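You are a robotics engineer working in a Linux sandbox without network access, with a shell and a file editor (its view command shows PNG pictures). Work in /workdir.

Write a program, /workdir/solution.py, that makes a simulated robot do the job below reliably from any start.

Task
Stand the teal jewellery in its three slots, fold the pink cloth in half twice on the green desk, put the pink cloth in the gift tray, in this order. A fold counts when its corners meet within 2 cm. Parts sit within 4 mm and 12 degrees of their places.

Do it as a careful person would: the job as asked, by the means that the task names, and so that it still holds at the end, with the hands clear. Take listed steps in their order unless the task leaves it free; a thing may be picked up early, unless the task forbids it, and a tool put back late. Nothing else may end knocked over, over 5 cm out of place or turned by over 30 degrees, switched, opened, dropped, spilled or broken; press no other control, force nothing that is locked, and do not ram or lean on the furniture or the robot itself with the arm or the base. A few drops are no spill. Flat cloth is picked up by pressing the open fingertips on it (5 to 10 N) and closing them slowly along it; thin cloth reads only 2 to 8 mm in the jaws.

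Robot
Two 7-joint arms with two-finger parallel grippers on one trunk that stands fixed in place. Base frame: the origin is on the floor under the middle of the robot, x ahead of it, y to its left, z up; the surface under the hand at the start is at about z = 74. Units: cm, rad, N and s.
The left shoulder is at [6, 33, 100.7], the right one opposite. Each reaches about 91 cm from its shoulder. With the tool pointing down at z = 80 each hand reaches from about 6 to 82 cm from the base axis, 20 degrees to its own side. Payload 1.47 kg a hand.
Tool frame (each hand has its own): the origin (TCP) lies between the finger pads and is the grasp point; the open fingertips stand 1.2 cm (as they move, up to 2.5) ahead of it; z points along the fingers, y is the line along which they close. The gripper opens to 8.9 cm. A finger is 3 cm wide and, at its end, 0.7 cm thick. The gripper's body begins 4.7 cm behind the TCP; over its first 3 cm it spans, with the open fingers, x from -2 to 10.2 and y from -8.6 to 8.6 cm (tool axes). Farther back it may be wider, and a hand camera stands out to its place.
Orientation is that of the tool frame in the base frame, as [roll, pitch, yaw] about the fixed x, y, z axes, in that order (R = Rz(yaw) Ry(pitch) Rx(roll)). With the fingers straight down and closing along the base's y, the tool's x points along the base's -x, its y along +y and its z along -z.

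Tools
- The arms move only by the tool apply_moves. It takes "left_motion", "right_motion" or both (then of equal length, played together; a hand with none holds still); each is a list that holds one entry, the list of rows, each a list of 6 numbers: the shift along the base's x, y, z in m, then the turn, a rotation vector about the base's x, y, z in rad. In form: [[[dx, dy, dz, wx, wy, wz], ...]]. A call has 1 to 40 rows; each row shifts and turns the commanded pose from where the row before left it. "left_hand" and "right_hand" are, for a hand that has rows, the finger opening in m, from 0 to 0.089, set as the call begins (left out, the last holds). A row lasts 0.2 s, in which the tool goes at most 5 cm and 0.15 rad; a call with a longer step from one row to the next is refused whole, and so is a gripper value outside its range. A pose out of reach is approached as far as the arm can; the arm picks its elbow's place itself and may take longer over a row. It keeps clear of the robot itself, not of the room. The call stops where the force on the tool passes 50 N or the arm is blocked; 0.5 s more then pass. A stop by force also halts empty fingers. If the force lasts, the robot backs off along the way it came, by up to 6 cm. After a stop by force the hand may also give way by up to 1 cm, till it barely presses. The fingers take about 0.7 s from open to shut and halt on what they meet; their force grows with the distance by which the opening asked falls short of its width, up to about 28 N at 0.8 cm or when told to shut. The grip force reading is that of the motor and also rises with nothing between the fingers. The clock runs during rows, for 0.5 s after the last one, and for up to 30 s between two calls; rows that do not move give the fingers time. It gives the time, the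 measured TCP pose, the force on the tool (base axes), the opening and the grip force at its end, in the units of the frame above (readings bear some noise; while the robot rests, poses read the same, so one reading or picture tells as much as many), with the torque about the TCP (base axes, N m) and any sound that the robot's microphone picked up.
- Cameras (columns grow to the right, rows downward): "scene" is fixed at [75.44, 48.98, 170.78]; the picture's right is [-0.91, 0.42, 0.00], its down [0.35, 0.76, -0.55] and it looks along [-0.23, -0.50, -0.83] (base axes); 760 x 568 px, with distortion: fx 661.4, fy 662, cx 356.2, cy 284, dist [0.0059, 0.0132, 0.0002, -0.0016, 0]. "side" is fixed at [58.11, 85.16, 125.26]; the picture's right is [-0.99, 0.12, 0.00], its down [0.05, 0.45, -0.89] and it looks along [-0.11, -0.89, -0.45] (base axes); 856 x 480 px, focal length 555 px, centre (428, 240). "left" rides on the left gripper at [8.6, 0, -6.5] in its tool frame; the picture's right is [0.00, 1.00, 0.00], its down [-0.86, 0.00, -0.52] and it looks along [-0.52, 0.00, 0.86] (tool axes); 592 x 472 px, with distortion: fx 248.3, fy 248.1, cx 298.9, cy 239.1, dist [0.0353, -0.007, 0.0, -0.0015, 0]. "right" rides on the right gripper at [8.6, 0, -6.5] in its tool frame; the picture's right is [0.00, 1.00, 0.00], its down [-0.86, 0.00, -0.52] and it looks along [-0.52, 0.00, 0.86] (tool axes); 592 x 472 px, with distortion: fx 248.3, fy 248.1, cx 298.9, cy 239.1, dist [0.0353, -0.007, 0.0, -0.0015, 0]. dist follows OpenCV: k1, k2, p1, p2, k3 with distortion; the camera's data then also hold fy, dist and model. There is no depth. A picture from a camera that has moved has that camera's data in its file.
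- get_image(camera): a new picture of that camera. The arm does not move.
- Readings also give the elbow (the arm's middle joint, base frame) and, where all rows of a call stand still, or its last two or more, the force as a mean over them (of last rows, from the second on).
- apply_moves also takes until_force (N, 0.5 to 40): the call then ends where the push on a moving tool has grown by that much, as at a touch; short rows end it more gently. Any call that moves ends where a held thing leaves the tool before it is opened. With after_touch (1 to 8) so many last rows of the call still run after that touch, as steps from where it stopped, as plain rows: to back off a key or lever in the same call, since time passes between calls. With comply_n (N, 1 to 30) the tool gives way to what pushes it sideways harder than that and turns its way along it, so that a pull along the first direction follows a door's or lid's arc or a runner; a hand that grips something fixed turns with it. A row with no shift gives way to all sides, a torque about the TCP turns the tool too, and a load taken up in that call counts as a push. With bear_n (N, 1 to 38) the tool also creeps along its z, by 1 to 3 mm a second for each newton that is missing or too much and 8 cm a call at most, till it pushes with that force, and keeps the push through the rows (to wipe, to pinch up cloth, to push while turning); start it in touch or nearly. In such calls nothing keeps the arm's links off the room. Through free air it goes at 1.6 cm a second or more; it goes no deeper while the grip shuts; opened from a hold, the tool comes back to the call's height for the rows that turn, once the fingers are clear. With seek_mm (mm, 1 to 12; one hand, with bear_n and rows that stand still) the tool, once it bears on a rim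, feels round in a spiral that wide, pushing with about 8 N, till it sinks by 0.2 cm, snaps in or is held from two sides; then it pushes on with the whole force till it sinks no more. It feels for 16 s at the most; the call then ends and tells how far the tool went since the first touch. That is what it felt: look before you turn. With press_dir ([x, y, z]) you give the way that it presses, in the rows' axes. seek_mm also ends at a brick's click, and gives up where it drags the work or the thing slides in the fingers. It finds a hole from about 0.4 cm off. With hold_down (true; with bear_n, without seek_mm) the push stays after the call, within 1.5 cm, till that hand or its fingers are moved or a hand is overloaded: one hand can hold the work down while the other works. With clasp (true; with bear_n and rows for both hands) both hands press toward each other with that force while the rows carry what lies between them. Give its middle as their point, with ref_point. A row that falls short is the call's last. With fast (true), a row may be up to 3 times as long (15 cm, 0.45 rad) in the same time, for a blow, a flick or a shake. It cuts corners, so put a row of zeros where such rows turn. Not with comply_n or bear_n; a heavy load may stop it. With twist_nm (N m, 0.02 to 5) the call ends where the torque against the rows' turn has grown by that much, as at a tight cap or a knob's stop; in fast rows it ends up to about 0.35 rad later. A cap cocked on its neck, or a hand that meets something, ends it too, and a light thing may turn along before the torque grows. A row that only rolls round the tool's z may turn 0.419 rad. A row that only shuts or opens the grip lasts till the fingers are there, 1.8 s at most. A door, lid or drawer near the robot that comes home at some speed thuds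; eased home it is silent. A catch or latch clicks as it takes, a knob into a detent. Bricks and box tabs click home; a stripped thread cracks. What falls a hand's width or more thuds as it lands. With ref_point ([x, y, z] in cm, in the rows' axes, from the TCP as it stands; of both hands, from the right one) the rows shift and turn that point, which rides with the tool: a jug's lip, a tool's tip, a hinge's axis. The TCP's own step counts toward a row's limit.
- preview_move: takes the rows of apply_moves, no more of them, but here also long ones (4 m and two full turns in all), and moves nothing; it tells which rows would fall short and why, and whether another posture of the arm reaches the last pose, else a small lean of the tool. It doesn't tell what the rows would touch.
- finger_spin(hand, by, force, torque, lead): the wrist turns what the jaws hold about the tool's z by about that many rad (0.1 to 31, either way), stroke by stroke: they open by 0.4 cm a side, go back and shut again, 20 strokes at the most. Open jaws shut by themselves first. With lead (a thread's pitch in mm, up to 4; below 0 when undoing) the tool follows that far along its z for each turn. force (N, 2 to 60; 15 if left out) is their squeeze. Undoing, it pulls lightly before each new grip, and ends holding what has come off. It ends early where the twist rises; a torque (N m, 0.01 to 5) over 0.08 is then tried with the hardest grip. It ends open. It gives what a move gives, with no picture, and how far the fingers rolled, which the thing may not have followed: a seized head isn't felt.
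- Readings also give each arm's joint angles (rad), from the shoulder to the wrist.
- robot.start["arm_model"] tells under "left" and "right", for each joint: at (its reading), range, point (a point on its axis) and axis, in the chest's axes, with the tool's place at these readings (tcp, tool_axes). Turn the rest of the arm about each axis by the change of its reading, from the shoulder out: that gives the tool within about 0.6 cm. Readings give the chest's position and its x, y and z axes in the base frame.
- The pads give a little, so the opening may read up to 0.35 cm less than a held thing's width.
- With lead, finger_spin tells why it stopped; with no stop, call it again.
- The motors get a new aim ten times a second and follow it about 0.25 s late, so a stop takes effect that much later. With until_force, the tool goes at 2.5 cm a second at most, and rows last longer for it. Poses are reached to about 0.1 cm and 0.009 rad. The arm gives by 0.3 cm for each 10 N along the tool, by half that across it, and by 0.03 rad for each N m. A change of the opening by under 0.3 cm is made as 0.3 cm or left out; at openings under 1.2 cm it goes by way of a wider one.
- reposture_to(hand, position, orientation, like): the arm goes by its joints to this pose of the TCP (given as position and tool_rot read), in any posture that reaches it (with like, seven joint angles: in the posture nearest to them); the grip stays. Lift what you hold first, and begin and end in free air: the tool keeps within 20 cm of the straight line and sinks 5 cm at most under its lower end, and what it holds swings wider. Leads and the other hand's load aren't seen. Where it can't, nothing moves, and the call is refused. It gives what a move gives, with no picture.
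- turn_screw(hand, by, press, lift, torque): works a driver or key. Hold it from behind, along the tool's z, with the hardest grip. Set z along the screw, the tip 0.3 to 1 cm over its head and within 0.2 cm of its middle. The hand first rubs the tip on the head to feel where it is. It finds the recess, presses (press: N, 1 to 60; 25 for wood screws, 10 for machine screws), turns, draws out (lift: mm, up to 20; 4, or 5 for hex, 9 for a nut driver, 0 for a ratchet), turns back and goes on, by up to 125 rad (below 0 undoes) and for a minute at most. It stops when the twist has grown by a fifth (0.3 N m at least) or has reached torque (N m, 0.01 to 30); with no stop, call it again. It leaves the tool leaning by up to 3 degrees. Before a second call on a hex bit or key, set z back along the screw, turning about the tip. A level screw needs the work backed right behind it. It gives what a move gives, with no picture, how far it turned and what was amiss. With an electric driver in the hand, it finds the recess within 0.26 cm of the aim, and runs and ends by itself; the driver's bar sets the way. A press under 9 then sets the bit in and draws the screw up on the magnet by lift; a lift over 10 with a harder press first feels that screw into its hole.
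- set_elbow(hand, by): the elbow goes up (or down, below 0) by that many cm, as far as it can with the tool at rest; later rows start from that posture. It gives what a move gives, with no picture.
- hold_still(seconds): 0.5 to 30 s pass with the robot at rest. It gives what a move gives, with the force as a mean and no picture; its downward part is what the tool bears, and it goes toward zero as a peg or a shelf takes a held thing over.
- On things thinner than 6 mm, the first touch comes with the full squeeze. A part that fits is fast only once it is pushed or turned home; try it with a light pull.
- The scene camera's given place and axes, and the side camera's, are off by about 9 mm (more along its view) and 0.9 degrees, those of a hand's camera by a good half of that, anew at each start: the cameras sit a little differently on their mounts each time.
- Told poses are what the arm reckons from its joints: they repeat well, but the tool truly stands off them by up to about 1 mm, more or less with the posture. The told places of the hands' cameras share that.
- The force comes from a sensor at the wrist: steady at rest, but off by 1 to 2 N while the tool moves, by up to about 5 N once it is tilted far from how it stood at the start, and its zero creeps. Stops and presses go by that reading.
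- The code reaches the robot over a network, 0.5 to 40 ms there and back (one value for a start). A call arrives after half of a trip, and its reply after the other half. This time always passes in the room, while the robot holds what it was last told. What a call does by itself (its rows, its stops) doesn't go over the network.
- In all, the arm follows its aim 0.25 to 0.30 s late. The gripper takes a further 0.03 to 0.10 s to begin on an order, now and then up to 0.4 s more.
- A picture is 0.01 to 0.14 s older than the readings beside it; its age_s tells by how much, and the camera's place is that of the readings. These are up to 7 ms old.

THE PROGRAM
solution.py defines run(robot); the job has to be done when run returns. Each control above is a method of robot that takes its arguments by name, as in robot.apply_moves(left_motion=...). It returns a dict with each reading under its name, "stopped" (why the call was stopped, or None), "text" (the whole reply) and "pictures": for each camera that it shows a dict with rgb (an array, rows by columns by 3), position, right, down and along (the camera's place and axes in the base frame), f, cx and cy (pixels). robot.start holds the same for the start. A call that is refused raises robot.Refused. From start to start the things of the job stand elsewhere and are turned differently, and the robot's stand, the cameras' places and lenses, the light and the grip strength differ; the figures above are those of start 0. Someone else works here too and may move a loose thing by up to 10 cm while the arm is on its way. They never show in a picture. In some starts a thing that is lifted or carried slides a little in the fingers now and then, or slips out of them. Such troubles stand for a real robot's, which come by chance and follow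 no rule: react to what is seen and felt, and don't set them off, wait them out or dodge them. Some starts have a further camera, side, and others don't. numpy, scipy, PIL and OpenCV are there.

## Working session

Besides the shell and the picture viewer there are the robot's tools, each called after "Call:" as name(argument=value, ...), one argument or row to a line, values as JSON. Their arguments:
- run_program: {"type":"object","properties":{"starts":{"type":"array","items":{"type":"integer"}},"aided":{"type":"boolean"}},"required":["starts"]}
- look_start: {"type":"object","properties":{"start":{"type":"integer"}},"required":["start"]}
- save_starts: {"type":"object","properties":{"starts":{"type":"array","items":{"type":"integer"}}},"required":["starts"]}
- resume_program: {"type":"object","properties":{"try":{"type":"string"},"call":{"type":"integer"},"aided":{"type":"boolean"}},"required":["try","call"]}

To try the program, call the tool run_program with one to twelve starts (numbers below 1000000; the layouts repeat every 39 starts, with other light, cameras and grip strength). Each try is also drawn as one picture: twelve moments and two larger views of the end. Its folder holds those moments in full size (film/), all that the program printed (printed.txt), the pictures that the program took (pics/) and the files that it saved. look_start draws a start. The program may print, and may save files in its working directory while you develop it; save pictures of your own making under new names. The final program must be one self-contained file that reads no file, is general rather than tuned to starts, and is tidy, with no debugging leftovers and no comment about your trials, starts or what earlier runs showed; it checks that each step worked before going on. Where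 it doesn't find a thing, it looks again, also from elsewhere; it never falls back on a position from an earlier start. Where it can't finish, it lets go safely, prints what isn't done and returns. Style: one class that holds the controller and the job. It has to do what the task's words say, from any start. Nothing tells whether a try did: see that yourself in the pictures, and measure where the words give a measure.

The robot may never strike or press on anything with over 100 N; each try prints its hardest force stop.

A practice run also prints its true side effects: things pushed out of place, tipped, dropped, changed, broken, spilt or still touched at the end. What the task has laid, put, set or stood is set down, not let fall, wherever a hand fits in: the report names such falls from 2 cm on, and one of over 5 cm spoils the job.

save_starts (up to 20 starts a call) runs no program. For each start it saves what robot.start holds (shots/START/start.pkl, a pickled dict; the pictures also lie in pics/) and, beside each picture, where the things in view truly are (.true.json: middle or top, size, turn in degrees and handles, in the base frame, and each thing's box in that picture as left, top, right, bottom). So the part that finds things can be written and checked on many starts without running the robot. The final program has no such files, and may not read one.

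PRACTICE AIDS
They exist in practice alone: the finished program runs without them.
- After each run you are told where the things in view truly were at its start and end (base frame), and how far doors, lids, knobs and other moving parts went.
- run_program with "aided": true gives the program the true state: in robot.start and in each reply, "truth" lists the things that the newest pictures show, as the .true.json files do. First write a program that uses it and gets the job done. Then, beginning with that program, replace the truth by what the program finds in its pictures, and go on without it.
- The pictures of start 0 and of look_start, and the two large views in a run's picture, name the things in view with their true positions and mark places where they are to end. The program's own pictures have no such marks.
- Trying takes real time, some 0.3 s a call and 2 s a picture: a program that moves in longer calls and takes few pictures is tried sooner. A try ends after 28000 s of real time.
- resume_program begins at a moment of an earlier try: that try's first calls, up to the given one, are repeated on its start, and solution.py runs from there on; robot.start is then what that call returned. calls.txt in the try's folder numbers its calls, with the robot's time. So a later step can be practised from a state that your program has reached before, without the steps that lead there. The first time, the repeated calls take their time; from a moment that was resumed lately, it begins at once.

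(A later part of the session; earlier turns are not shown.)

```bash
cd /workdir && cat dev/part_cloth.py
```

```text
    # -------------------------------------------------------- seeing the cloth

    def bench(self):
        """The middle of the front edge of the desk's free part."""
        desk = self.pose["desk"]
        taken = max(place(self.pose[name], np.array([(-x, y, 0), (x, y, 0), (x, -y, 0), (-x, -y, 0)]))[:, 1].max()
                    for name, (x, y) in (("tray", TRAY_HALF), ("rest", REST_HALF)))
        return np.array([desk[0] - DESK_HALF[0], min(max(taken + 22, 0), desk[1] + DESK_HALF[1] - 17), DESK_Z])

    def cloth_outline(self, views, z=DESK_Z + 0.2):
        """The outline of the cloth as all the views show it, as evenly spaced points going anticlockwise, or None."""
        desk, cell = self.pose["desk"], 0.125
        low, high = desk[:2] - DESK_HALF - 4, desk[:2] + DESK_HALF + 4
        pink, other = False, False
        for view in views:
            _, here, free = self.from_above(view, low, high, cell, z, "pink", "free")
            pink, other = pink | here & free, other | ~here & free
        contours = cv2.findContours(grow(grow(pink & ~other, 3), -3).astype(np.uint8), cv2.RETR_EXTERNAL,
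                                    cv2.CHAIN_APPROX_NONE)[0]
        contour = max(contours, key=cv2.contourArea, default=None)
        if contour is None or cv2.contourArea(contour) * cell ** 2 < 30:
            return None
        points = gaussian_filter1d(low + contour[:, 0, ::-1] * cell, 1.5, axis=0, mode="wrap")
        way = np.r_[0, np.cumsum(np.linalg.norm(np.diff(points, axis=0), axis=1))]
        even = np.arange(0, way[-1], 0.2)
        return np.c_[np.interp(even, way, points[:, 0]), np.interp(even, way, points[:, 1]), np.full(len(even), z)]

    def look_at_cloth(self):
        """The cloth's outline, looked for on the free part of the desk first."""
        bench = self.bench()
        for left, right in ((14, -14), (14, -40), (26, -55)):
            goals = {hand: (bench + [10, aside, 31], tool(0, np.radians(29))) for hand, aside in zip(SIDE, (left, right))}
            self.travel(goals, width=0)
            for hand in SIDE:
                if self.twisted(hand):
                    self.unwind(hand, *goals[hand])
            outline = self.cloth_outline([self.picture(hand) for hand in SIDE])
            if outline is not None and outline[:, 1].mean() > bench[1] + right - 12:
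                return outline
        raise RuntimeError("the cloth was not found")

    @staticmethod
    def tips(outline):
        """Where an outline juts out, each with the direction inward and how much it looks like a corner of the cloth."""
        def bend(points):
            before, after = (heading((np.roll(outline, by, 0) - outline).T) for by in (points, -points))
            return (before - after) % (2 * np.pi), after

        (angles, onward), (fine, _) = bend(14), bend(5)
        merits = np.linalg.norm(outline - outline.mean(0), axis=1) / 5 - 1.7 * fine
        return [dict(point=outline[i], along=0.2 * i, merit=merits[i], inward=unit(onward[i] + angles[i] / 2))
                for i in np.flatnonzero((angles == minimum_filter1d(angles, 21, mode="wrap")) & (angles < 2.4))]

    @staticmethod
    def quadrangle(outline):
        """The corners at which the four sides of an outline would meet, anticlockwise from the near left one."""
        corners = np.c_[cv2.boxPoints(cv2.minAreaRect(np.float32(outline[:, :2]))), np.full(4, DESK_Z)]
        corners = corners[np.argsort((heading((corners - corners.mean(0)).T) - np.pi / 2) % (2 * np.pi))]
        for _ in range(2):
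            lines = []
            for start, end in zip(corners, np.roll(corners, -1, 0)):
                along, inward, _ = unplace((*start[:2], heading(end - start)), outline).T
                length = np.linalg.norm(end - start)
                side = (abs(along - length / 2) < 0.4 * length) & (inward < np.ptp(inward) / 4)
                points = outline[side] if side.sum() > 5 else np.array([start, end])
                dx, dy, x, y = cv2.fitLine(np.float32(points[:, :2]), cv2.DIST_L12, 0, 0.01, 0.01).ravel()
                lines.append(np.cross([x, y, 1], [x + dx, y + dy, 1]))
            meetings = np.cross(np.roll(lines, 1, 0), lines)
            corners[:, :2] = meetings[:, :2] / meetings[:, 2:]
        return corners

    def measure(self, outline, folds):
        """How much longer the outline's sides are than with so many folds, and how blunt its corners are."""
        corners = self.quadrangle(outline)
        excess = np.linalg.norm(np.roll(corners, -1, 0) - corners, axis=1) - np.tile(FOLDED[folds], 2)
        return excess, np.linalg.norm(corners[:, None] - outline, axis=2).min(1)

    def neat(self, outline, folds):
        """Whether an outline is that of the cloth lying flat, folded so many times with its corners together."""
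        excess, blunt = self.measure(outline, folds)
        self.note("NEAT", folds, excess, blunt)
        return excess.min() > -1.6 and excess.max() < 1.6 and blunt.max() < (1.25 if folds == 0 else 1.8)

    # -------------------------------------------------------- holding the cloth

    def leaning(self, hand, point, facing, toward=None, swing=0 * UP, most=70):
        """The tool pose with its fingertips at a point and swung as wished, leaning on `toward` as its reach asks."""
        toward = bearing(hand, point) if toward is None else toward
        swings = (swing + tilt * unit(toward) for tilt in np.radians(range(0, most + 1, 5)))
        options = (tool(facing, np.linalg.norm(swing), heading(swing)) for swing in swings)
        axes = max(options, key=lambda axes: min(self.spare(hand, point - TIP * axes[:, 2], axes, 4), 2.5))
        return point - TIP * axes[:, 2], axes

    def unhindered(self, position, axes, opening):
        """Whether the hand, with its fingertips on the cloth, is over the desk and clear of what stands there."""
        tips = position + np.array([(x, y * opening / 2, TIP) for x in (-FINGER, FINGER) for y in (-1, 0, 1)]) @ axes.T
        body = position + hull(opening) @ axes.T
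        return (self.on_desk(tips, 0.3).all() and (tips[:, 2] - self.ground(None, tips, 1.3)).min() > -1
                and (body[:, 2] - self.ground(None, body, 3)).min() > 0.5)

    def plan_pinch(self, hand, point, facing, lean=0, freedom=(0, 20, -20, 40, -40, 60, -60)):
        """A tool pose that pinches a point with both fingers alike, facing as nearly as it can as wished, or None."""
        point = at(point, self.ground(None, point[None])[0])
        for facing in facing + np.radians(freedom):
            toward = facing if np.cos(facing - bearing(hand, point)) > 0 else facing + np.pi
            pose = tips_on(point, self.leaning(hand, point, facing, toward, lean * unit(facing), 35)[1])
            if self.spare(hand, *pose, 5) > 0.8 and self.unhindered(*pose, 5):
                return pose
        return None

    def fingertips(self, hand):
        return self.position(hand) + TIP * self.axes(hand)[:, 2]

    def holding(self, hands=SIDE):
        return [hand for hand in hands if 0.11 < self.opening(hand) < 1.8]

    def press(self, poses, push):
        """Lower the fingertips onto the cloth and bear on it; the options that keep the push up."""
        self.move({hand: [(p + 0.2 * UP, axes)] for hand, (p, axes) in poses.items()}, step=0.5, until_force=3)
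        pressing = dict(bear_n=push, press_dir=[0, 0, -1])
        self.grip(poses, None, **pressing)
        return pressing

    def hover(self, poses, *heights):
        """Bring the hands down through heights above tool poses; true if they get there."""
        self.move({hand: [(p + height * UP, axes) for height in heights] for hand, (p, axes) in poses.items()}, step=2)
        return all(self.arrived(hand, p + heights[-1] * UP, 0.8) for hand, (p, _) in poses.items())

    @staticmethod
    def outward(places):
        """For each hand the level direction away from the other one, if there is another."""
        middle = np.mean(list(places.values()), 0)
        return {hand: (len(places) - 1) * unit(heading(point - middle)) for hand, point in places.items()}

    def pinch(self, poses, opening, push, gather=0):
        """Press the open fingertips on the cloth, shut them along it and lift a little; the hands that hold it.

        Two hands first slide toward each other by `gather`, which leaves cloth for their inner fingers to take up.
        """
        outward = self.outward({hand: p for hand, (p, _) in poses.items()})
        self.travel({hand: (p + 9 * UP + 4 * outward[hand], axes) for hand, (p, axes) in poses.items()}, width=opening)
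        if self.hover(poses, 5, 1.2):
            pressing = self.press(poses, push)
            if gather:
                self.move({hand: [(self.position(hand) - gather * outward[hand], None)] for hand in poses},
                          step=0.7, **pressing)
            self.grip(poses, 0, rows=1, **pressing)
        self.move({hand: [(at(self.position(hand), p[2] + 2.5), None)] for hand, (p, _) in poses.items()}, step=0.8)
        return self.holding(poses)

    def withdraw(self, hands):
        """Let go of the cloth and lift the hands away from it and from each other."""
        if self.holding(hands):
            self.grip(hands, 4.4, rows=2)
        outward = self.outward({hand: self.position(hand) for hand in hands})
        self.move({hand: [(self.position(hand) + 4 * UP, None), (self.position(hand) + 9 * UP + 5 * way, None)]
                   for hand, way in outward.items()}, step=2.5)

    def smooth_out(self, poses, outward):
        """Bear on the cloth and slide each hand's outer finger along it, which draws ridges flat."""
        pressing = self.press(poses, 4)
        drifts = {hand: 2.4 * np.sign(axes[:, 1] @ outward[hand]) * axes[:, 1] for hand, (_, axes) in poses.items()}
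        self.move({hand: [(self.position(hand) + at(drift, 0), None)] for hand, drift in drifts.items()},
                  step=0.8, width=5, **pressing)

    def carry(self, path, grips, **options):
        """Move the hands' middle through points, each hand at its (offset, facing); true if they keep the cloth."""
        self.move({hand: [self.leaning(hand, point + offset, facing) for point in path]
                   for hand, (offset, facing) in grips.items()}, **options)
        return self.holding(grips) == list(grips)

    def pair_paths(self, stations, trail=0, slack=0):
        """Tool paths that carry both hands as one to the first station (middle, way ahead), and on through the rest."""
        left, right = (self.fingertips(hand) for hand in SIDE)
        middle, ahead = (left + right) / 2, wrap(heading(left - right) - np.pi / 2)
        first = zip(np.linspace(at(middle, stations[0][0][2]), stations[0][0], 9), np.linspace(ahead, stations[0][1], 9))
        stations, paths = [*first, *stations[1:]], {hand: [] for hand in SIDE}
        for hand in SIDE:
            swing, facing = swing_and_facing(self.axes(hand))
            offset = (self.fingertips(hand) - middle) * (1 - slack / np.linalg.norm(left - right))
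            for k, (point, way) in enumerate(stations):
                turned = turn(UP * (way - ahead))
                lean = turned @ np.cross(UP, swing) - trail * min(k / 8, 1) * unit(way)
                paths[hand].append(self.leaning(hand, point + turned @ offset, facing + way - ahead, swing=lean))
        return {hand: path[:9] for hand, path in paths.items()}, {hand: path[9:] for hand, path in paths.items()}

    # ------------------------------------------------------ spreading the cloth

    def plan_pair(self, spots, grips):
        """Poses that pinch two spots with the hands clear of each other, from grips of (outward turn, lean), or None."""
        line = heading(spots["left"] - spots["right"])
        ahead = wrap(line - np.pi / 2)
        if abs(ahead) > (1.65 if np.linalg.norm(spots["left"] - spots["right"]) > 20.5 else 0.95):
            return None
        options = [[(rank, pose) for rank, (outward, lean) in enumerate(np.radians(grips))
                    for pose in [self.plan_pinch(hand, spots[hand], ahead + SIDE[hand] * outward, lean, [0])] if pose]
                   for hand in SIDE]
        across = np.array([unit(line + aside) for aside in np.radians([-60, -30, 0, 30, 60])]).T
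        for pair in sorted(product(*options), key=lambda pair: pair[0][0] + pair[1][0]):
            left, right = ((position + hull(4.4) @ axes.T) @ across for _, (position, axes) in pair)
            if (left.min(0) - right.max(0)).max() > (2 if abs(ahead) < 0.95 else 5):
                return {hand: pose for hand, (_, pose) in zip(SIDE, pair)}
        return None

    def pair_score(self, outline, left, right, held):
        round_trip, between = 0.2 * len(outline), abs(left["along"] - right["along"])
        score = left["merit"] + right["merit"] - 0.4 * max(min(between, round_trip - between) - 30, 0)
        score += 0.8 * (np.cross(left["point"] - right["point"], outline.mean(0) - right["point"])[2] > 0)
        score -= 3 * (len(held) == 2 and all(min(np.linalg.norm(tip["point"] - p) for p in held) < 7
                                             for tip in (left, right)))
        return score + self.chance.normal(0, 0.25)

    def choose_pair(self, outline, held):
        """The tool poses for the two tips that are most likely the ends of one hem, or None."""
        grips = [(0, 0), (30, 0), (-30, 0), (60, 0), (90, 0), (-60, 0), (-90, 0), (70, -20), (90, -20)]
        V = self.V
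        if V["across"]:
            grips = [(90, 0), (-90, 0), (60, 0), (-60, 0), (30, 0), (0, 0), (90, -20)]
        for pair in sorted(permutations(self.tips(outline), 2), key=lambda pair: -self.pair_score(outline, *pair, held)):
            spots = {hand: tip["point"] + V["deep"] * tip["inward"] for hand, tip in zip(SIDE, pair)}
            if V["hem"]:
                line = unit(heading(pair[0]["point"] - pair[1]["point"]))
                spots = {hand: tip["point"] - SIDE[hand] * V["hem"][0] * line + V["hem"][1] * np.sign(np.cross(UP, line) @ tip["inward"]) * np.cross(UP, line) for hand, tip in zip(SIDE, pair)}
            poses = self.plan_pair(spots, grips)
            if poses:
                self.note("pair", 0, V["name"], *(tip["point"][:2] for tip in pair))
                return poses
        return None

    def choose_spot(self, outline):
        """The tool pose for the tip that juts out farthest, or else for any spot within the outline."""
        middle = outline.mean(0)
        tips = sorted(self.tips(outline), key=lambda tip: self.chance.normal(0, 0.3) - tip["merit"])
        spots = [tip["point"] + 3.4 * tip["inward"] for tip in tips]
        spots += [middle + way * (point - middle) for way in (0.3, 0.6, 0.8) for point in outline[::15]]
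        for spot in spots:
            for hand in sorted(SIDE, key=lambda hand: np.linalg.norm(spot - SHOULDER[hand])):
                pose = self.plan_pinch(hand, spot, bearing(hand, spot))
                if pose:
                    return {hand: pose}
        raise RuntimeError("the cloth is out of reach")

    def lay_out(self, grips, path, end):
        """Draw the hanging cloth along a path, then down to `end`, and smooth it out there."""
        ends = ({hand: self.plan_pinch(hand, end - [back, aside, 0] + narrow * offset, facing)
                 for hand, (offset, facing) in grips.items()}
                for narrow in (1, 0.8) for back in range(0, 15, 2) for aside in (0, 2, -2))
        poses = next((poses for poses in ends if None not in poses.values()), None)
        if poses is None:
            raise RuntimeError("there is no room to spread the cloth")
        end = np.mean([at(p + TIP * axes[:, 2], DESK_Z) for p, axes in poses.values()], 0)
        if self.carry(path[:1], grips, step=2.5):
            self.call("hold_still", seconds=0.5)
            self.peek()
            back = unit(heading(path[-1] - end))
            if self.carry([*path[1:], end + 3 * back + 2.5 * UP], grips, step=2):
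                self.hover(poses, 1.2)
                self.smooth_out(poses, {hand: offset - 12 * back for hand, (offset, _) in grips.items()})

    def spread_by_one(self, hand):
        """Let the cloth hang from one hand and lay it out across the free part of the desk."""
        bench, other = self.bench(), "left" if hand == "right" else "right"
        self.shift(other, 8 * self.outward({each: self.position(each) for each in SIDE})[other], width=3)
        self.travel({other: (HOME[other] + [0, 8 * SIDE[other], 0], tool(0))})
        start = at((min(bench[0] + 37, 79), bench[1] + 2 + 12 * SIDE[hand]), DESK_Z)
        end = at((max(bench[0] + 6, 36), bench[1] - 14 * SIDE[hand]), DESK_Z)
        grips = {hand: (0 * UP, swing_and_facing(self.axes(hand))[1])}
        if self.carry([at(self.fingertips(hand), DESK_Z + height) for height in (15, 40)], grips, step=3):
            self.lay_out(grips, [start + gone * (end - start) + height * UP
                                 for gone, height in ((0, 39), (0.15, 22), (0.5, 7))], end)

    def spread_by_two(self, middle, length):
        """Lift the cloth in both hands, pull it taut between them and lay it out; `length` of it hangs below them.

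        Cloth that trails behind the hands is drawn over the desk's front edge, which combs its hem straight.
        Cloth that trails beyond them is drawn toward the robot, gently enough for the hem to land unrolled.
        """
        left, right = (self.fingertips(hand) for hand in SIDE)
        bench, span = self.bench(), np.linalg.norm(left - right)
        if np.cross(left - right, middle - right)[2] > 0:
            high, *path, end = bench + np.array([(10, 0, length + 4), (-1.5, 0, length + 1), (-1.5, 0, 13), (10, 0, 9),
                                                 (length + 4.5, 0, 0)])
        else:
            start, end = (at((x, bench[1]), DESK_Z) for x in (min(bench[0] + 41, 87), max(bench[0] + 4.5, 31)))
            high = bench + [25, 0, 31]
            path = start + np.array([(0, 0, 26), (0, 0, 23.3), (-8, 0, 21.4), (-15, 0, 19.5), (-21, 0, 15.5)])
        self.move(self.pair_paths([(high, 0)], slack=np.clip(span - 19, 0, 2.5))[0], step=3)
        if len(self.holding()) < 2:
            return
        slack = self.move({hand: [(self.position(hand) + [0, SIDE[hand] * (40 - span) / 2, 0], None)] for hand in SIDE},
                          step=0.25, until_force=2.5)
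        span = (self.fingertips("left") - self.fingertips("right"))[1] - 0.8
        self.note("span", span, self.force("left"), self.force("right"))
        if slack or span < 14.5:
            self.grip([min(SIDE, key=self.opening)], 3)
        if len(self.holding()) == 2:
            self.lay_out({hand: (np.array([0, SIDE[hand] * span / 2, 0]), swing_and_facing(self.axes(hand))[1])
                          for hand in SIDE}, path, end)

    def spread(self, outline, held, stuck):
        """Take the cloth by its likeliest corners, or if stuck by one, and lay it out anew; where it was let go."""
        poses = not stuck and self.choose_pair(outline, held) or self.choose_spot(outline)
        self.go_home(*(hand for hand in SIDE if hand not in poses))
        span = np.linalg.norm(np.ptp([position for position, _ in poses.values()], axis=0))
        hands = self.pinch(poses, self.V["wide"], 8, self.V["gather"] * (span > 21))
        for hand, (position, axes) in poses.items():
            if hand not in hands:
                self.pinch({hand: (position + 0.8 * unit(heading(outline.mean(0) - position)), axes)}, 4.6, 12)
        if self.holding(poses) == list(poses):
            if len(poses) == 2:
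                self.spread_by_two(outline.mean(0), self.V["length"])
            if len(self.holding(poses)) == 1:
                self.spread_by_one(*self.holding(poses))
        held = [at(self.fingertips(hand), DESK_Z) for hand in poses]
        self.withdraw(list(poses))
        return held

    def mend(self, outline, blunt):
        """Roll out the corners that are turned under, by pressing their arches down and inward."""
        corners = self.quadrangle(outline)
        for corner, lacking in zip(corners, blunt):
            inward = unit(heading(corners.mean(0) - corner))
            for hand in sorted(SIDE, key=lambda hand: np.linalg.norm(corner - SHOULDER[hand])) * int(lacking > 1.1):
                facing = nearest_facing(inward, bearing(hand, corner))
                pose = self.plan_pinch(hand, corner + (lacking + 1.5) * inward, facing)
                if pose:
                    self.go_home(*(other for other in SIDE if other != hand))
                    path = [(pose[0] - back * inward + height * UP, pose[1])
                            for back, height in ((3, 7), (3, 2.4), (1.8, 1.6), (0.8, 1.1), (0, 0.4))]
                    self.travel({hand: path[0]}, width=0.3)
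                    self.go(hand, *path[1:], step=1)
                    self.peek()
                    self.smooth_out({hand: pose}, {hand: -inward})
                    self.withdraw([hand])
                    break

    @staticmethod
    def shown(outline):
        return cv2.contourArea(np.float32(outline[:, :2])) / CLOTH ** 2

    def flatten(self, outline):
        """Lay the cloth out over and over till it lies open and flat; its outline."""
        held, best, stalls, mended = [], 0, 0, False
        for _ in range(30):
            if self.neat(outline, 0):
                return outline
            shown, (excess, blunt) = self.shown(outline), self.measure(outline, 0)
            mended = not mended and shown > 0.92 and excess.min() > -2.2 and 1.1 < blunt.max() < 2.6
            if mended:
                self.note("mend", blunt)
                self.mend(outline, blunt)
            else:
                best, stalls = (shown, 0) if shown > best + 0.07 else (best, stalls + 1)
                stuck = stalls >= 4 and shown < 0.6
                held, best = self.spread(outline, held, stuck), 0 if stuck else best
            outline = self.look_at_cloth()
        raise RuntimeError("the cloth could not be spread flat")

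    # -------------------------------------------------------- folding the cloth

    def draw_down(self, approach, paths, way, beyond):
        """Bring the hanging cloth into place, draw it down along tool paths, let go and brush its crease flat."""
        self.move(approach, step=2.5)
        self.call("hold_still", seconds=0.5)
        self.peek()
        self.move(paths, step=1.8)
        self.peek()
        self.grip(paths, 2.3)
        self.move({hand: [(self.position(hand) + beyond * unit(way) + step, None)
                          for step in (0, 5 * UP, [0, 6 * SIDE[hand] * (len(paths) - 1), 12])] for hand in paths}, step=1.8)

    def pinch_across(self, corners, grips, opening, push):
        """Pinch the middles of the left and right sides, each hand at its (inset, facing, lean); None if out of reach."""
        ends = dict(left=(corners[0] + corners[3]) / 2, right=(corners[1] + corners[2]) / 2)
        line = unit(heading(ends["left"] - ends["right"]))
        poses = {hand: self.plan_pinch(hand, ends[hand] - SIDE[hand] * inset * line, heading(facing * line), lean,
                                       (0, 10, -10, 20, -20)) for hand, (inset, facing, lean) in grips.items()}
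        if None in poses.values():
            return None
        hands = self.pinch(poses, opening, push)
        if hands != list(SIDE):
            self.withdraw(SIDE)
        return hands

    def first_fold(self, corners):
        """Lift the cloth by the middles of two hems, turn it a quarter and draw it down to the right, doubled."""
        hands = self.pinch_across(corners, dict(left=(2.3, 1, 0), right=(2.3, 1, 0)), 4, 7)
        if hands == list(SIDE):
            end, way = self.bench() + [17, -13, 0], -np.pi / 2
            stations = [(end + [0, left, height], way)
                        for left, height in ((26, 15.3), (17, 11.8), (12, 8.3), (4, 2), (0, 1.2))]
            self.draw_down(*self.pair_paths(stations, np.radians(self.V["trail"])), way, 4)
        return hands is not None

    def second_fold(self, corners):
        """Lift the strip by the middles of its long sides and draw it over the desk's front edge, doubled."""
        V = self.V
        hands = self.pinch_across(corners, dict(left=(V["il"], 1, V["ll"]), right=(V["ir"], -1, V["lr"])), V["w"], V["f"])
        if hands == list(SIDE):
            edge = self.bench() + [0, -8, 0]
            stations = [(edge + [ahead, 0, height], 0)
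                        for ahead, height in ((-3.5, 15.5), (-3.5, 8), (3, 7), (11, 3), (17, V["low"]))]
            self.draw_down(*self.pair_paths(stations, 0), 0, 0)
        return hands is not None

    def plan_packing(self):
        """The best tool path over one of the tray's sides into its compartment, and the way that it goes."""
        tray, plans = self.pose["tray"], []
        for way, across, trail in product(tray[2] + [0, np.pi], (np.pi / 2, -np.pi / 2), np.radians([25, 15, 5])):
            axes = tool(way + across, trail, way + np.pi)
            path = [(place(tray, COMPARTMENT) + gone * unit(way) + height * UP - TIP * axes[:, 2], axes)
                    for gone, height in ((-13.5, 19), (-13.5, 13.5), (-8, 13), (-3, 9.5), (1, 5), (4.6, 1.2))]
            spare = min(self.spare("right", *pose, 2.3) for pose in path)
            plans.append((min(spare, 1) + trail - np.cos(way) / 20, path, way))
        return max(plans, key=lambda plan: plan[0])[1:]

    def pack(self, corners):
        """Lift the folded cloth by its last crease and draw it into the compartment; false if out of reach."""
        V = self.V
        crease = (corners[2] + corners[3]) / 2
        body = unit(heading(corners.mean(0) - crease))
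        pose = self.plan_pinch("right", crease + V["ti"] * body, heading(body) - np.pi / 2, 0, (0, 10, -10, 20, -20))
        if pose is None or self.ground(None, corners).max() > DESK_Z:
            return False
        self.go_home("left")
        self.locate("tray", "right")
        self.travel({"right": (pose[0] + 7 * UP, pose[1])}, width=V["tw"])
        self.hover({"right": pose}, V["th"])
        self.grip(["right"], 0, rows=1)
        self.note("ridge", self.opening("right"))
        if self.holding(["right"]) or self.pinch({"right": pose}, 4.5, 7):
            here, (path, way) = self.position("right"), self.plan_packing()
            approach = [(here + 5 * body + 6 * UP, None), (at(here + 7 * body, DESK_Z + 26), None),
                        (at(path[0][0], DESK_Z + 26), path[0][1]), path[0]]
            self.draw_down({"right": approach}, {"right": path[1:]}, way, V["tb"])
        return True

    def packed(self):
        """Look whether the cloth lies folded in the tray's compartment."""
        self.grip(["right"], OPEN, rows=1)
        self.locate("tray", "right")
        target, views = place(self.pose["tray"], COMPARTMENT), []
        for facing in (-0.9, 0.9):
            self.travel({"right": self.viewpoint("right", target, bearing("right", target) + facing, 22)})
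            views.append(self.picture("right"))
        outline = self.cloth_outline(views, COMPARTMENT[2] + 0.3)
        if outline is None:
            return False
        inside = np.abs(unplace(self.pose["tray"], outline) - COMPARTMENT)[:, :2].max() < 10.1
        return self.neat(outline, 2) and inside

    def fold_and_pack(self):
        """Go from stage to stage, each time looking at the result, and start over where it is not neat."""
        folds = 0
        for _ in range(24):
            outline = self.look_at_cloth()
            folds = next((count for count in range(folds, 0, -1) if self.neat(outline, count)), 0)
            self.done["fold the cloth twice"] = folds == 2
            if folds == 0:
                outline = self.flatten(outline)
            if not (self.first_fold, self.second_fold, self.pack)[folds](self.quadrangle(outline)):
                self.spread(outline, [], False)
                folds = 0
            elif folds < 2:
                folds += 1
            elif self.packed():
                self.done["put the cloth in the tray"] = True
                return
        raise RuntimeError("the cloth could not be folded neatly")
```

```bash
cd /workdir && cat dev/part_head.py dev/part_motion.py dev/part_tail.py dev/part_debug.py
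```

```text
"""Stand the jewellery in its slots, fold the cloth twice and lay it in the gift tray.

Lengths are in cm and angles in rad, in the base frame unless said otherwise.
The pose of a thing on the desk is (x, y, yaw).
"""
from itertools import permutations, product

import cv2
import numpy as np
from scipy.ndimage import gaussian_filter1d, minimum_filter1d
from scipy.optimize import least_squares
from scipy.spatial.transform import Rotation

UP = np.array([0.0, 0.0, 1.0])

# The robot.
SIDE = {"left": 1, "right": -1}
SHOULDER = {"left": np.array([6, 33, 100.7]), "right": np.array([6, -33, 100.7])}
HOME = {"left": np.array([34, 40, 104.0]), "right": np.array([34, -38, 104.0])}
OPEN = 8.9
WRIST = 24.7  # from the wrist to the TCP
TIP = 2.5  # from the TCP to the tips of nearly shut fingers
FINGER = 1.5  # half of a finger's width
HAND_HULL = np.array(
    [(11.3, y, z) for y in (-2, 2) for z in (-10.3, -6.3)]
    + [(-5.5, y, z) for y in (-3, 3) for z in (-13, -8)]
    + [(5.3 * np.cos(a), 5.3 * np.sin(a), z) for a in np.arange(8) * np.pi / 4 for z in (-10, -14, -18, -22)]
)
KNUCKLES = np.array([(x, y, z) for x in (-2, 2) for y in (-1, 1) for z in (-3.5, -7.7)])
MOUNT_SPREAD = np.array([0.35, 0.35, 0.7, 0.006, 0.006, 0.006])

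# The things, each in its own frame but with heights above the floor.
DESK_Z, REST_Z, INSERT_Z, RIM_Z = 74.0, 76.0, 76.42, 76.8
DESK_HALF, REST_HALF, TRAY_HALF = (25.0, 44.7), (10.5, 3.0), (10.3, 14.0)
SLOT_Y = 9.95
COMPARTMENT = (0, -3.7, 74.4)  # the middle of the tray's free floor
CLOTH = 29.2  # the side of the square cloth
FOLDED = CLOTH / np.array([(1, 1), (2, 1), (2, 2)])  # its width and depth after so many folds
PIECES = {
    "pendant": dict(radius=2.0, width=0.7, stand=(7.4, 0, 76.7), slot=7.38, slot_half=(1.98, 0.41)),
    "ring": dict(radius=1.3, width=1.0, stand=(2.1, 0, 76.5), slot=2.08, slot_half=(1.29, 0.56)),
    "bangle": dict(radius=3.8, width=2.0, stand=(-5.3, 0, 78.2), slot=-5.52, slot_half=(3.35, 1.06)),
}

# Where the fingertips can take hold of a thing: its thickness there, then points with the tool's facing.
HOLDS = {
    "rest": (6.0, [((x, 0, 74.4), flip) for x in (0, 3, -3, 5.5, -5.5) for flip in (0, np.pi)]),
    "tray": (0.4, [((x, y, 75.0), facing + flip) for flip in (0, np.pi)
                   for x, y, facing in ((10.1, -4, np.pi / 2), (-10.1, -4, np.pi / 2), (0, -13.8, 0))]),
}

# Outlines: centre, half size, height of a side seen from without and from within, colour step inward.
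REDDER, BLUER, DARKER = np.array([1, -1, 0]), np.array([0, -1, 1]), -np.ones(3) / 3
OUTLINES = {
    "desk": [((0, 0), DESK_HALF, None, DESK_Z, -REDDER)],
    "rest": [((0, 0), REST_HALF, DESK_Z + 0.1, REST_Z, REDDER)],
    "tray": [((0, 0), TRAY_HALF, DESK_Z + 0.15, RIM_Z, BLUER)]
    + [((p["slot"], SLOT_Y), p["slot_half"], INSERT_Z, INSERT_Z, DARKER) for p in PIECES.values()],
}

# Looks from above: the height of the plane, then patches of centre, half size and colour.
GREEN = (150, 155, 136)
LOOKS = {
    "rest": (75.5, [((0, 0), (12.5, 5), GREEN), ((0, 0), REST_HALF, (185, 148, 100))]),
    "tray": (INSERT_Z, [((0, 0), (12, 15.7), GREEN), ((0, 0), TRAY_HALF, (78, 85, 105)),
                        ((0, SLOT_Y), (9.9, 3.7), (205, 192, 170))]
             + [((p["slot"], SLOT_Y), p["slot_half"], (120, 110, 98)) for p in PIECES.values()]),
}


def unit(angle):
    return np.array([np.cos(angle), np.sin(angle), 0.0])


def heading(vector):
    return np.arctan2(vector[1], vector[0])


def wrap(angle):
    return (angle + np.pi) % (2 * np.pi) - np.pi


def turn(rotvec):
    return Rotation.from_rotvec(rotvec).as_matrix()


def at(point, z):
    return np.array([point[0], point[1], z], float)


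def place(pose, points):
    """From a thing's frame to the base frame."""
    return np.asarray(points, float) @ turn(UP * pose[2]).T + at(pose, 0)


def unplace(pose, points):
    """From the base frame to a thing's frame."""
    return (np.asarray(points, float) - at(pose, 0)) @ turn(UP * pose[2])


def nearest_facing(axis, facing):
    """The facing next to the given one at which the fingers close along the axis."""
    return facing + wrap(2 * (heading(axis) + np.pi / 2 - facing)) / 2


def gap_to_box(pose, half, points):
    """Level distance from points to the rectangle of that pose and half size."""
    return np.linalg.norm(np.maximum(np.abs(unplace(pose, points)[..., :2]) - half, 0), axis=-1)


def tool(facing, tilt=0.0, toward=None):
    """Tool axes with the camera on the side `facing` and the fingers swung by `tilt` in the direction `toward`."""
    swing = np.cross(unit(facing if toward is None else toward), UP) * tilt
    return turn(swing) @ turn(UP * facing) @ np.diag([1.0, -1, -1])


def tip_at(opening):
    """From the TCP to the fingertips, which swing back as they open."""
    return np.sqrt(5.5 ** 2 - (opening / 2 - 0.85) ** 2) - 3


def hull(opening):
    """The outermost points of a hand, in the tool frame."""
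    return np.r_[HAND_HULL, KNUCKLES * [1, 6.5 + opening / 4, 1]]


def tips_on(point, axes):
    """The tool pose that has the lowest edge of the shut fingertips at a point."""
    return point - axes @ [np.clip(-7.5 * axes[2, 0], -FINGER, FINGER), 0, TIP], axes


def swing_and_facing(axes):
    swing = np.cross(-UP, axes[:, 2])
    size = np.linalg.norm(swing) + 1e-12
    swing *= np.arctan2(size, -axes[2, 2]) / size
    return swing, heading(turn(-swing) @ axes[:, 0])


def bearing(hand, point):
    return heading(point[:2] - SHOULDER[hand][:2])


def spare_stretch(hand, position, axes):
    """How much farther the arm could stretch."""
    to_shoulder = SHOULDER[hand] - (position - WRIST * axes[..., 2])
    across = np.linalg.norm(np.cross(to_shoulder, axes[..., 2]), axis=-1)
    return 64.8 - np.hypot(across - 7.6, (to_shoulder * axes[..., 2]).sum(-1))


def spare_reach(hand, position, axes):
    """How much farther the arm could stretch or draw in."""
    return min(spare_stretch(hand, position, axes), np.linalg.norm(position - WRIST * axes[:, 2] - SHOULDER[hand]) - 26)


def shades(rgb):
    """Redness, blueness and brightness, of which the first two hardly change with the light."""
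    red, green, blue = np.moveaxis(np.log(np.asarray(rgb, np.float32) + 5), -1, 0)
    return np.stack([red - green, blue - green, green / 4], -1)


def grow(mask, pixels):
    disc = cv2.getStructuringElement(cv2.MORPH_ELLIPSE, (2 * abs(pixels) + 1,) * 2)
    return (cv2.dilate if pixels > 0 else cv2.erode)(mask.astype(np.uint8), disc) > 0


class Job:
    def __init__(self, robot):
        self.robot = robot
        self.now = dict(robot.start)
        self.mount = {hand: np.zeros(6) for hand in SIDE}
        self.pose = {}
        self.origin = {}
        self.seated = []
        self.chance = np.random.default_rng()
        self.done = dict.fromkeys(["fold the cloth twice", "put the cloth in the tray"], False)

    # ---------------------------------------------------------------- motion

    def call(self, control, **arguments):
        reply = getattr(self.robot, control)(**arguments)
        self.now.update(reply)
        return reply

    def position(self, hand):
        return np.array(self.now[hand + "_position"], float)

    def axes(self, hand):
        return Rotation.from_euler("xyz", self.now[hand + "_tool_rot"]).as_matrix()

    def opening(self, hand):
        return self.now[hand + "_gripper_width"]

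    def force(self, hand):
        return np.array(self.now[hand + "_ft_force"], float)

    def spare_room(self, position, axes, opening):
        """How far the hand stays from the wall behind the desk and from the sill that stands out of it."""
        if "desk" not in self.pose:
            return np.full(np.shape(position)[:-1], np.inf)
        points = position[..., None, :] + hull(opening) @ np.swapaxes(axes, -1, -2)
        wall = self.pose["desk"][0] + DESK_HALF[0] - np.interp(points[..., 2], [89, 93], [0.3, 6.2])
        return (wall - points[..., 0]).min(-1)

    def spare(self, hand, position, axes, opening=OPEN, rise=0.0):
        """The least that the arm's reach and the room leave over, at a pose and on the way up from it."""
        if abs(wrap(swing_and_facing(axes)[1] - bearing(hand, position))) > 2.6:
            return -np.inf
        return min(min(spare_reach(hand, p, axes), self.spare_room(p, axes, opening))
                   for p in (position, position + rise * UP))

    def waypoints(self, hand, path):
        """A path as rows of position, swing and facing, turning so that the wrist stays within its range."""
        position, (swing, facing) = self.position(hand), swing_and_facing(self.axes(hand))
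        wound = bearing(hand, position) + SIDE[hand] * self.now[hand + "_joint angles"][6]
        keys = [np.r_[position, swing, wound + wrap(facing - wound)]]
        for position, axes in path:
            if axes is None:
                keys.append(np.r_[position, keys[-1][3:]])
            else:
                swing, facing = swing_and_facing(axes)
                straight = bearing(hand, position)
                keys.append(np.r_[position, swing, straight + wrap(facing - straight)])
        return np.array(keys)

    def rows(self, paths, step, width):
        """Rows of equal number for the hands, bent where they would come too near the wall or the end of reach."""
        keys = {hand: self.waypoints(hand, path) for hand, path in paths.items()}
        rows = {hand: [] for hand in paths}
        for leg in range(len(next(iter(paths.values())))):
            count = max(max(np.linalg.norm(k[leg + 1, :3] - k[leg, :3]) / step,
                            np.linalg.norm(k[leg + 1, 3:] - k[leg, 3:]) / 0.13) for k in keys.values())
            count = max(int(np.ceil(count)), 1)
            while True:
                steps = {}
                for hand, k in keys.items():
                    line = np.linspace(k[leg], k[leg + 1], count + 1)
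                    turns = Rotation.from_rotvec(line[:, 3:6]) * Rotation.from_rotvec(line[:, 6:] * UP)
                    first = 1 if leg == 0 else 0
                    points, axes = line[first:, :3], turns.as_matrix()[first:] * [1, -1, -1]
                    points[:, 0] += np.minimum(self.spare_room(points, axes, max(self.opening(hand), width)) - 0.7, 0)
                    outward = (points - SHOULDER[hand]) * [1, 1, 0]
                    outward /= np.linalg.norm(outward, axis=1, keepdims=True)
                    points += 1.1 * np.minimum(spare_stretch(hand, points, axes), 0)[:, None] * outward
                    steps[hand] = np.c_[np.diff(line[:, :3], axis=0) / 100, (turns[1:] * turns[:-1].inv()).as_rotvec()]
                if all(np.linalg.norm(s.reshape(-1, 2, 3), axis=2).max(0) @ [0, 1] < 0.148
                       and np.linalg.norm(s[:, :3], axis=1).max() < 0.049 for s in steps.values()) or count > 200:
                    break
                count += 1
            for hand in rows:
                rows[hand] += steps[hand].tolist()
        return rows

    def move(self, paths, step=4.5, width=None, **options):
        """Move hands along paths of (position, axes or None); true if nothing stopped them."""
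        rows = self.rows(paths, step, width or 0)
        for first in range(0, len(next(iter(rows.values()))), 40):
            arguments = dict(options)
            for hand in rows:
                arguments[hand + "_motion"] = [rows[hand][first:first + 40]]
                if width is not None:
                    arguments[hand + "_hand"] = width / 100
            if self.call("apply_moves", **arguments)["stopped"]:
                return False
        return True

    def go(self, hand, *path, **options):
        return self.move({hand: path}, **options)

    def shift(self, hand, by, **options):
        return self.go(hand, (self.position(hand) + by, None), **options)

    def grip(self, hands, width, rows=3, **options):
        for hand in hands:
            options[hand + "_motion"] = [[[0.0] * 6] * rows]
            if width is not None:
                options[hand + "_hand"] = width / 100
        self.call("apply_moves", **options)

    def arrived(self, hand, position, within=0.5):
        return np.linalg.norm(self.position(hand) - position) < within

    def travel(self, goals, height=None, **options):
        """Bring hands to (position, axes) by way of a safe height, or of the higher end."""
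        paths = {}
        for hand, (position, axes) in goals.items():
            here = self.position(hand)
            floor = max(here[2], position[2]) if height is None else height
            paths[hand] = [(at(here, max(here[2], min(floor, 90))), None),
                           (at(position, max(position[2], min(floor, 90))), axes), (position, axes)]
        self.move(paths, **options)
        return all(self.arrived(hand, goal[0]) for hand, goal in goals.items())

    def unwind(self, hand, position, axes):
        """Go by the joints to a pose in free air, in the posture with the elbow up and no twist in the arm."""
        straight, side = bearing(hand, position), SIDE[hand]
        like = [-side * straight, 0, 0, 2, 0, 1, side * wrap(swing_and_facing(axes)[1] - straight)]
        try:
            self.call("reposture_to", hand=hand, position=position.tolist(), like=like,
                      orientation=Rotation.from_matrix(axes).as_euler("xyz").tolist())
        except self.robot.Refused:
            self.go(hand, (position, axes))

    def twisted(self, hand):
        joints = self.now[hand + "_joint angles"]
        return abs(joints[2]) > 0.8 or abs(joints[4]) > 1.5 or joints[5] < 0

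    def go_home(self, *hands):
        if hands:
            self.travel({hand: (HOME[hand], tool(0)) for hand in hands})
        for hand in hands:
            if self.twisted(hand) or not self.arrived(hand, HOME[hand]):
                self.unwind(hand, HOME[hand], tool(0))

    def viewpoint(self, hand, target, facing, distance):
        """A pose whose fingers point at the target from that distance, as upright as reach and room allow."""
        toward = bearing(hand, target)
        options = [tool(facing, tilt, toward) for tilt in np.radians(np.arange(0, 51, 5))]
        axes = max(options, key=lambda a: min(self.spare(hand, target - distance * a[:, 2], a), 2.5))
        return target - distance * axes[:, 2], axes

    # ------------------------------------------------------------------- job

    def let_go(self):
        """Lower whatever the hands still hold till it touches, and release it."""
        for hand in SIDE:
            if self.opening(hand) > 0.11 and self.now[hand + "_gripper_force"] > 6:
                self.go(hand, (at(self.position(hand), DESK_Z + TIP), None), step=0.5, until_force=3)
                self.grip([hand], min(self.opening(hand) + 2, OPEN))
                self.shift(hand, 9 * UP)

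    def attempt(self, *steps):
        """Take steps in their order; where one can't be finished, let go and leave out the rest."""
        try:
            for step in steps:
                step()
            return True
        except (RuntimeError, self.robot.Refused) as trouble:
            print(f"Stopped: {trouble}.")
            self.let_go()
            return False

    def run(self):
        finished = self.attempt(self.survey, self.stand_jewellery, self.park_rest, self.fold_and_pack)
        self.attempt(self.put_back)
        if finished:
            self.attempt(self.stand_jewellery)
        self.go_home(*SIDE)
        undone = [f"stand the {name} in its slot" for name in PIECES if name not in self.seated]
        undone += [step for step, done in self.done.items() if not done]
        undone += [f"put the {name} back" for name in self.origin]
        print(f"Not done: {'; '.join(undone)}." if undone else "The job is done.")


def run(robot):
    Job(robot).run()

import pickle, time, traceback
np.set_printoptions(precision=2, suppress=True, linewidth=200)
class Dev(Job):
    def __init__(self, robot):
        super().__init__(robot); self.n = 0; self.T = {}; self.calls = 0; self.t0 = time.time()
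        self.f = open('log.txt', 'w', buffering=1); self.see(robot.start)
    def see(self, o):
        if o.get('truth'): self.T.update({t['name']: t for t in o['truth']})
    def note(self, *a):
        print(f"{self.now['clock']:6.1f} #{self.calls}", *[np.round(x, 2) if isinstance(x, (float, np.ndarray)) else x for x in a], file=self.f)
    def call(self, control, **k):
        o = super().call(control, **k); self.see(o); self.calls += 1
        hs = [h for h in SIDE if h + '_motion' in k or k.get('hand') == h]
        for h in hs:
            print(f"   {self.now['clock']:6.1f} #{self.calls} {control[:5]} {h[0]} n{len(k.get(h + '_motion', [[]])[0])}", self.position(h), 'F', self.force(h), 'w', self.opening(h), self.now[h + '_gripper_force'],
                  'q', np.array(self.now[h + '_joint angles']), (o.get('stopped') or '')[:70], *[l[:110] for l in o['text'].split('\n') if 'reach' in l or 'sound' in l or 'heard' in l or 'short' in l], file=self.f)
        return o
    def view(self, hand, shot):
        v = super().view(hand, shot); self.n += 1; v['n'] = self.n
        cv2.imwrite(f'p{self.n:03d}_{hand}.jpg', shot['rgb'][..., ::-1], [cv2.IMWRITE_JPEG_QUALITY, 92])
        state = {k: x for k, x in self.now.items() if k.startswith(('left_', 'right_', 'clock'))}
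        pickle.dump(dict(shot, hand=hand, state=state, truth=dict(self.T), mount=dict(self.mount), pose=dict(self.pose), origin=dict(self.origin), calls=self.calls), open(f'p{self.n:03d}_{hand}.pkl', 'wb'))
        c = self.T.get('pink cloth')
        for nm in PIECES:
            t = self.T.get('teal resin ' + nm)
            if t and hand == 'right' and np.linalg.norm(np.array(t['centre']) - self.position(hand)) < 7: self.note('true offset', nm, (np.array(t['centre']) - self.position(hand)) @ self.axes(hand), t['tilt'])
        self.note('pic', self.n, hand, *([c['own_corners'], c['lies_open']] if c and self.cloth_log else []))
        return v
    V = dict(name="A", deep=3.4, wide=4.6, gather=0, across=0, hem=None, length=26.5, trail=25, il=2.4, ll=0.0, ir=2.0, lr=-0.37, w=4, f=13, low=0.5, ti=0.3, tw=4.5, th=0.35, tb=2)
    cloth_log = False; k = 0; peeks = False
    def peek(self):
        self.note('peek', self.corners().round(1).tolist(), *[np.r_[self.fingertips(h), self.axes(h)[0, 2]] for h in self.holding()])
        if not self.peeks: return
        cam = 'side' if 'side' in self.robot.start['pictures'] else 'scene'
        self.k += 1; cv2.imwrite(f'c{self.k:02d}_{cam}.jpg', self.call('get_image', camera=cam)['pictures'][cam]['rgb'][..., ::-1])
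    @staticmethod
    def area(outline): return cv2.contourArea(np.float32(outline[:, :2]))
    def corners(self): return np.array(self.T['pink cloth']['own_corners']) if 'pink cloth' in self.T else np.zeros((0, 3))
    top = None; story = []
    def px(self, p): return int((self.top_c[1] + 25 - p[1]) * 8), int((self.top_c[0] + 25 - p[0]) * 8)
    def save_top(self): cv2.imwrite(self.top_f, self.top[..., ::-1])
    def cloth_outline(self, views, *a, **k):
        o = super().cloth_outline(views, *a, **k)
        c = self.top_c = np.array([self.pose['desk'][0], self.bench()[1] if o is None else o[:, 1].mean()])
        im = self.top = np.ascontiguousarray(self.from_above(views[0], c - 25, c + 25, 0.125, 74.2, 'rgb')[1][::-1, ::-1].clip(0, 255).astype(np.uint8))
        if o is not None:
            for p in o[::4]: cv2.circle(im, self.px(p), 0, (255, 255, 255), -1)
            for t in self.tips(o): cv2.circle(im, self.px(t['point']), 3, (255, 255, 0), 1)
            cv2.putText(im, f"{self.area(o) / CLOTH ** 2:.2f}", (330, 22), 0, 0.7, (255, 255, 255), 2)
        for i, q in enumerate(self.corners()): cv2.circle(im, self.px(q), 2, (0, 0, 255), -1); cv2.putText(im, str(i), self.px(q), 0, 0.6, (0, 0, 255), 2)
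        self.k += 1; self.top_f = f'c{self.k:02d}_top.jpg'; self.save_top()
        pickle.dump(dict(outline=o, corners=self.corners(), pose=dict(self.pose), pics=[v['n'] for v in views], calls=self.calls), open(self.top_f[:-3] + 'pkl', 'wb'))
        self.note('TOP', self.k, None if o is None else self.area(o) / CLOTH ** 2, self.corners().round(1).tolist(), self.gaps() if len(self.corners()) else '')
        self.story.append(None if o is None else round(self.area(o) / CLOTH ** 2, 2))
        return o
    def pinch(self, poses, opening, *a, **k):
        if self.top is not None:
            for h, (p, R) in poses.items():
                for sd in (-1, 1): cv2.line(self.top, *[self.px(p + R @ [x, sd * opening / 2, TIP]) for x in (-1.5, 1.5)], (0, 255, 0) if h == 'left' else (0, 255, 255), 2)
            self.save_top()
        r = super().pinch(poses, opening, *a, **k); self.note('PINCH', r, *[self.opening(h) for h in poses]); return r
    def restore(self, run):
        import glob
        P = pickle.load(open(sorted(glob.glob(f'/workdir/runs/{run}/p[0-9]*.pkl'))[-1], 'rb'))
        self.mount, self.pose, self.origin = P['mount'], P['pose'], P['origin']
    def variant(self):
        import json
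        V = json.load(open('/workdir/dev/variants.json')); json.dump(V[1:], open('/workdir/dev/variants.json', 'w')); return V[0]
    def gaps(self):
        C = self.corners()[:, :2]; return [round(float(np.linalg.norm(C[i] - C[k])), 1) for i, k in ((0, 1), (1, 2), (2, 3), (3, 0), (0, 2), (1, 3))]
    def quick_start(self):
        HOLDS['rest'] = (6.0, [((4, 0, 74.4), 0), ((7, 0, 74.4), np.pi)])
        self.survey(); self.go_home('left'); self.park_rest(); self.note('bench', self.bench())
    def calibrate(self, views):
        super().calibrate(views); self.note('mount', self.mount, self.pose)
def run(robot):
    job = Dev(robot)
    try: MAIN(job)
    except Exception: traceback.print_exc(file=job.f); print(traceback.format_exc()[-400:])
    job.note('real', time.time() - job.t0)
def MAIN(job): job.run()
```

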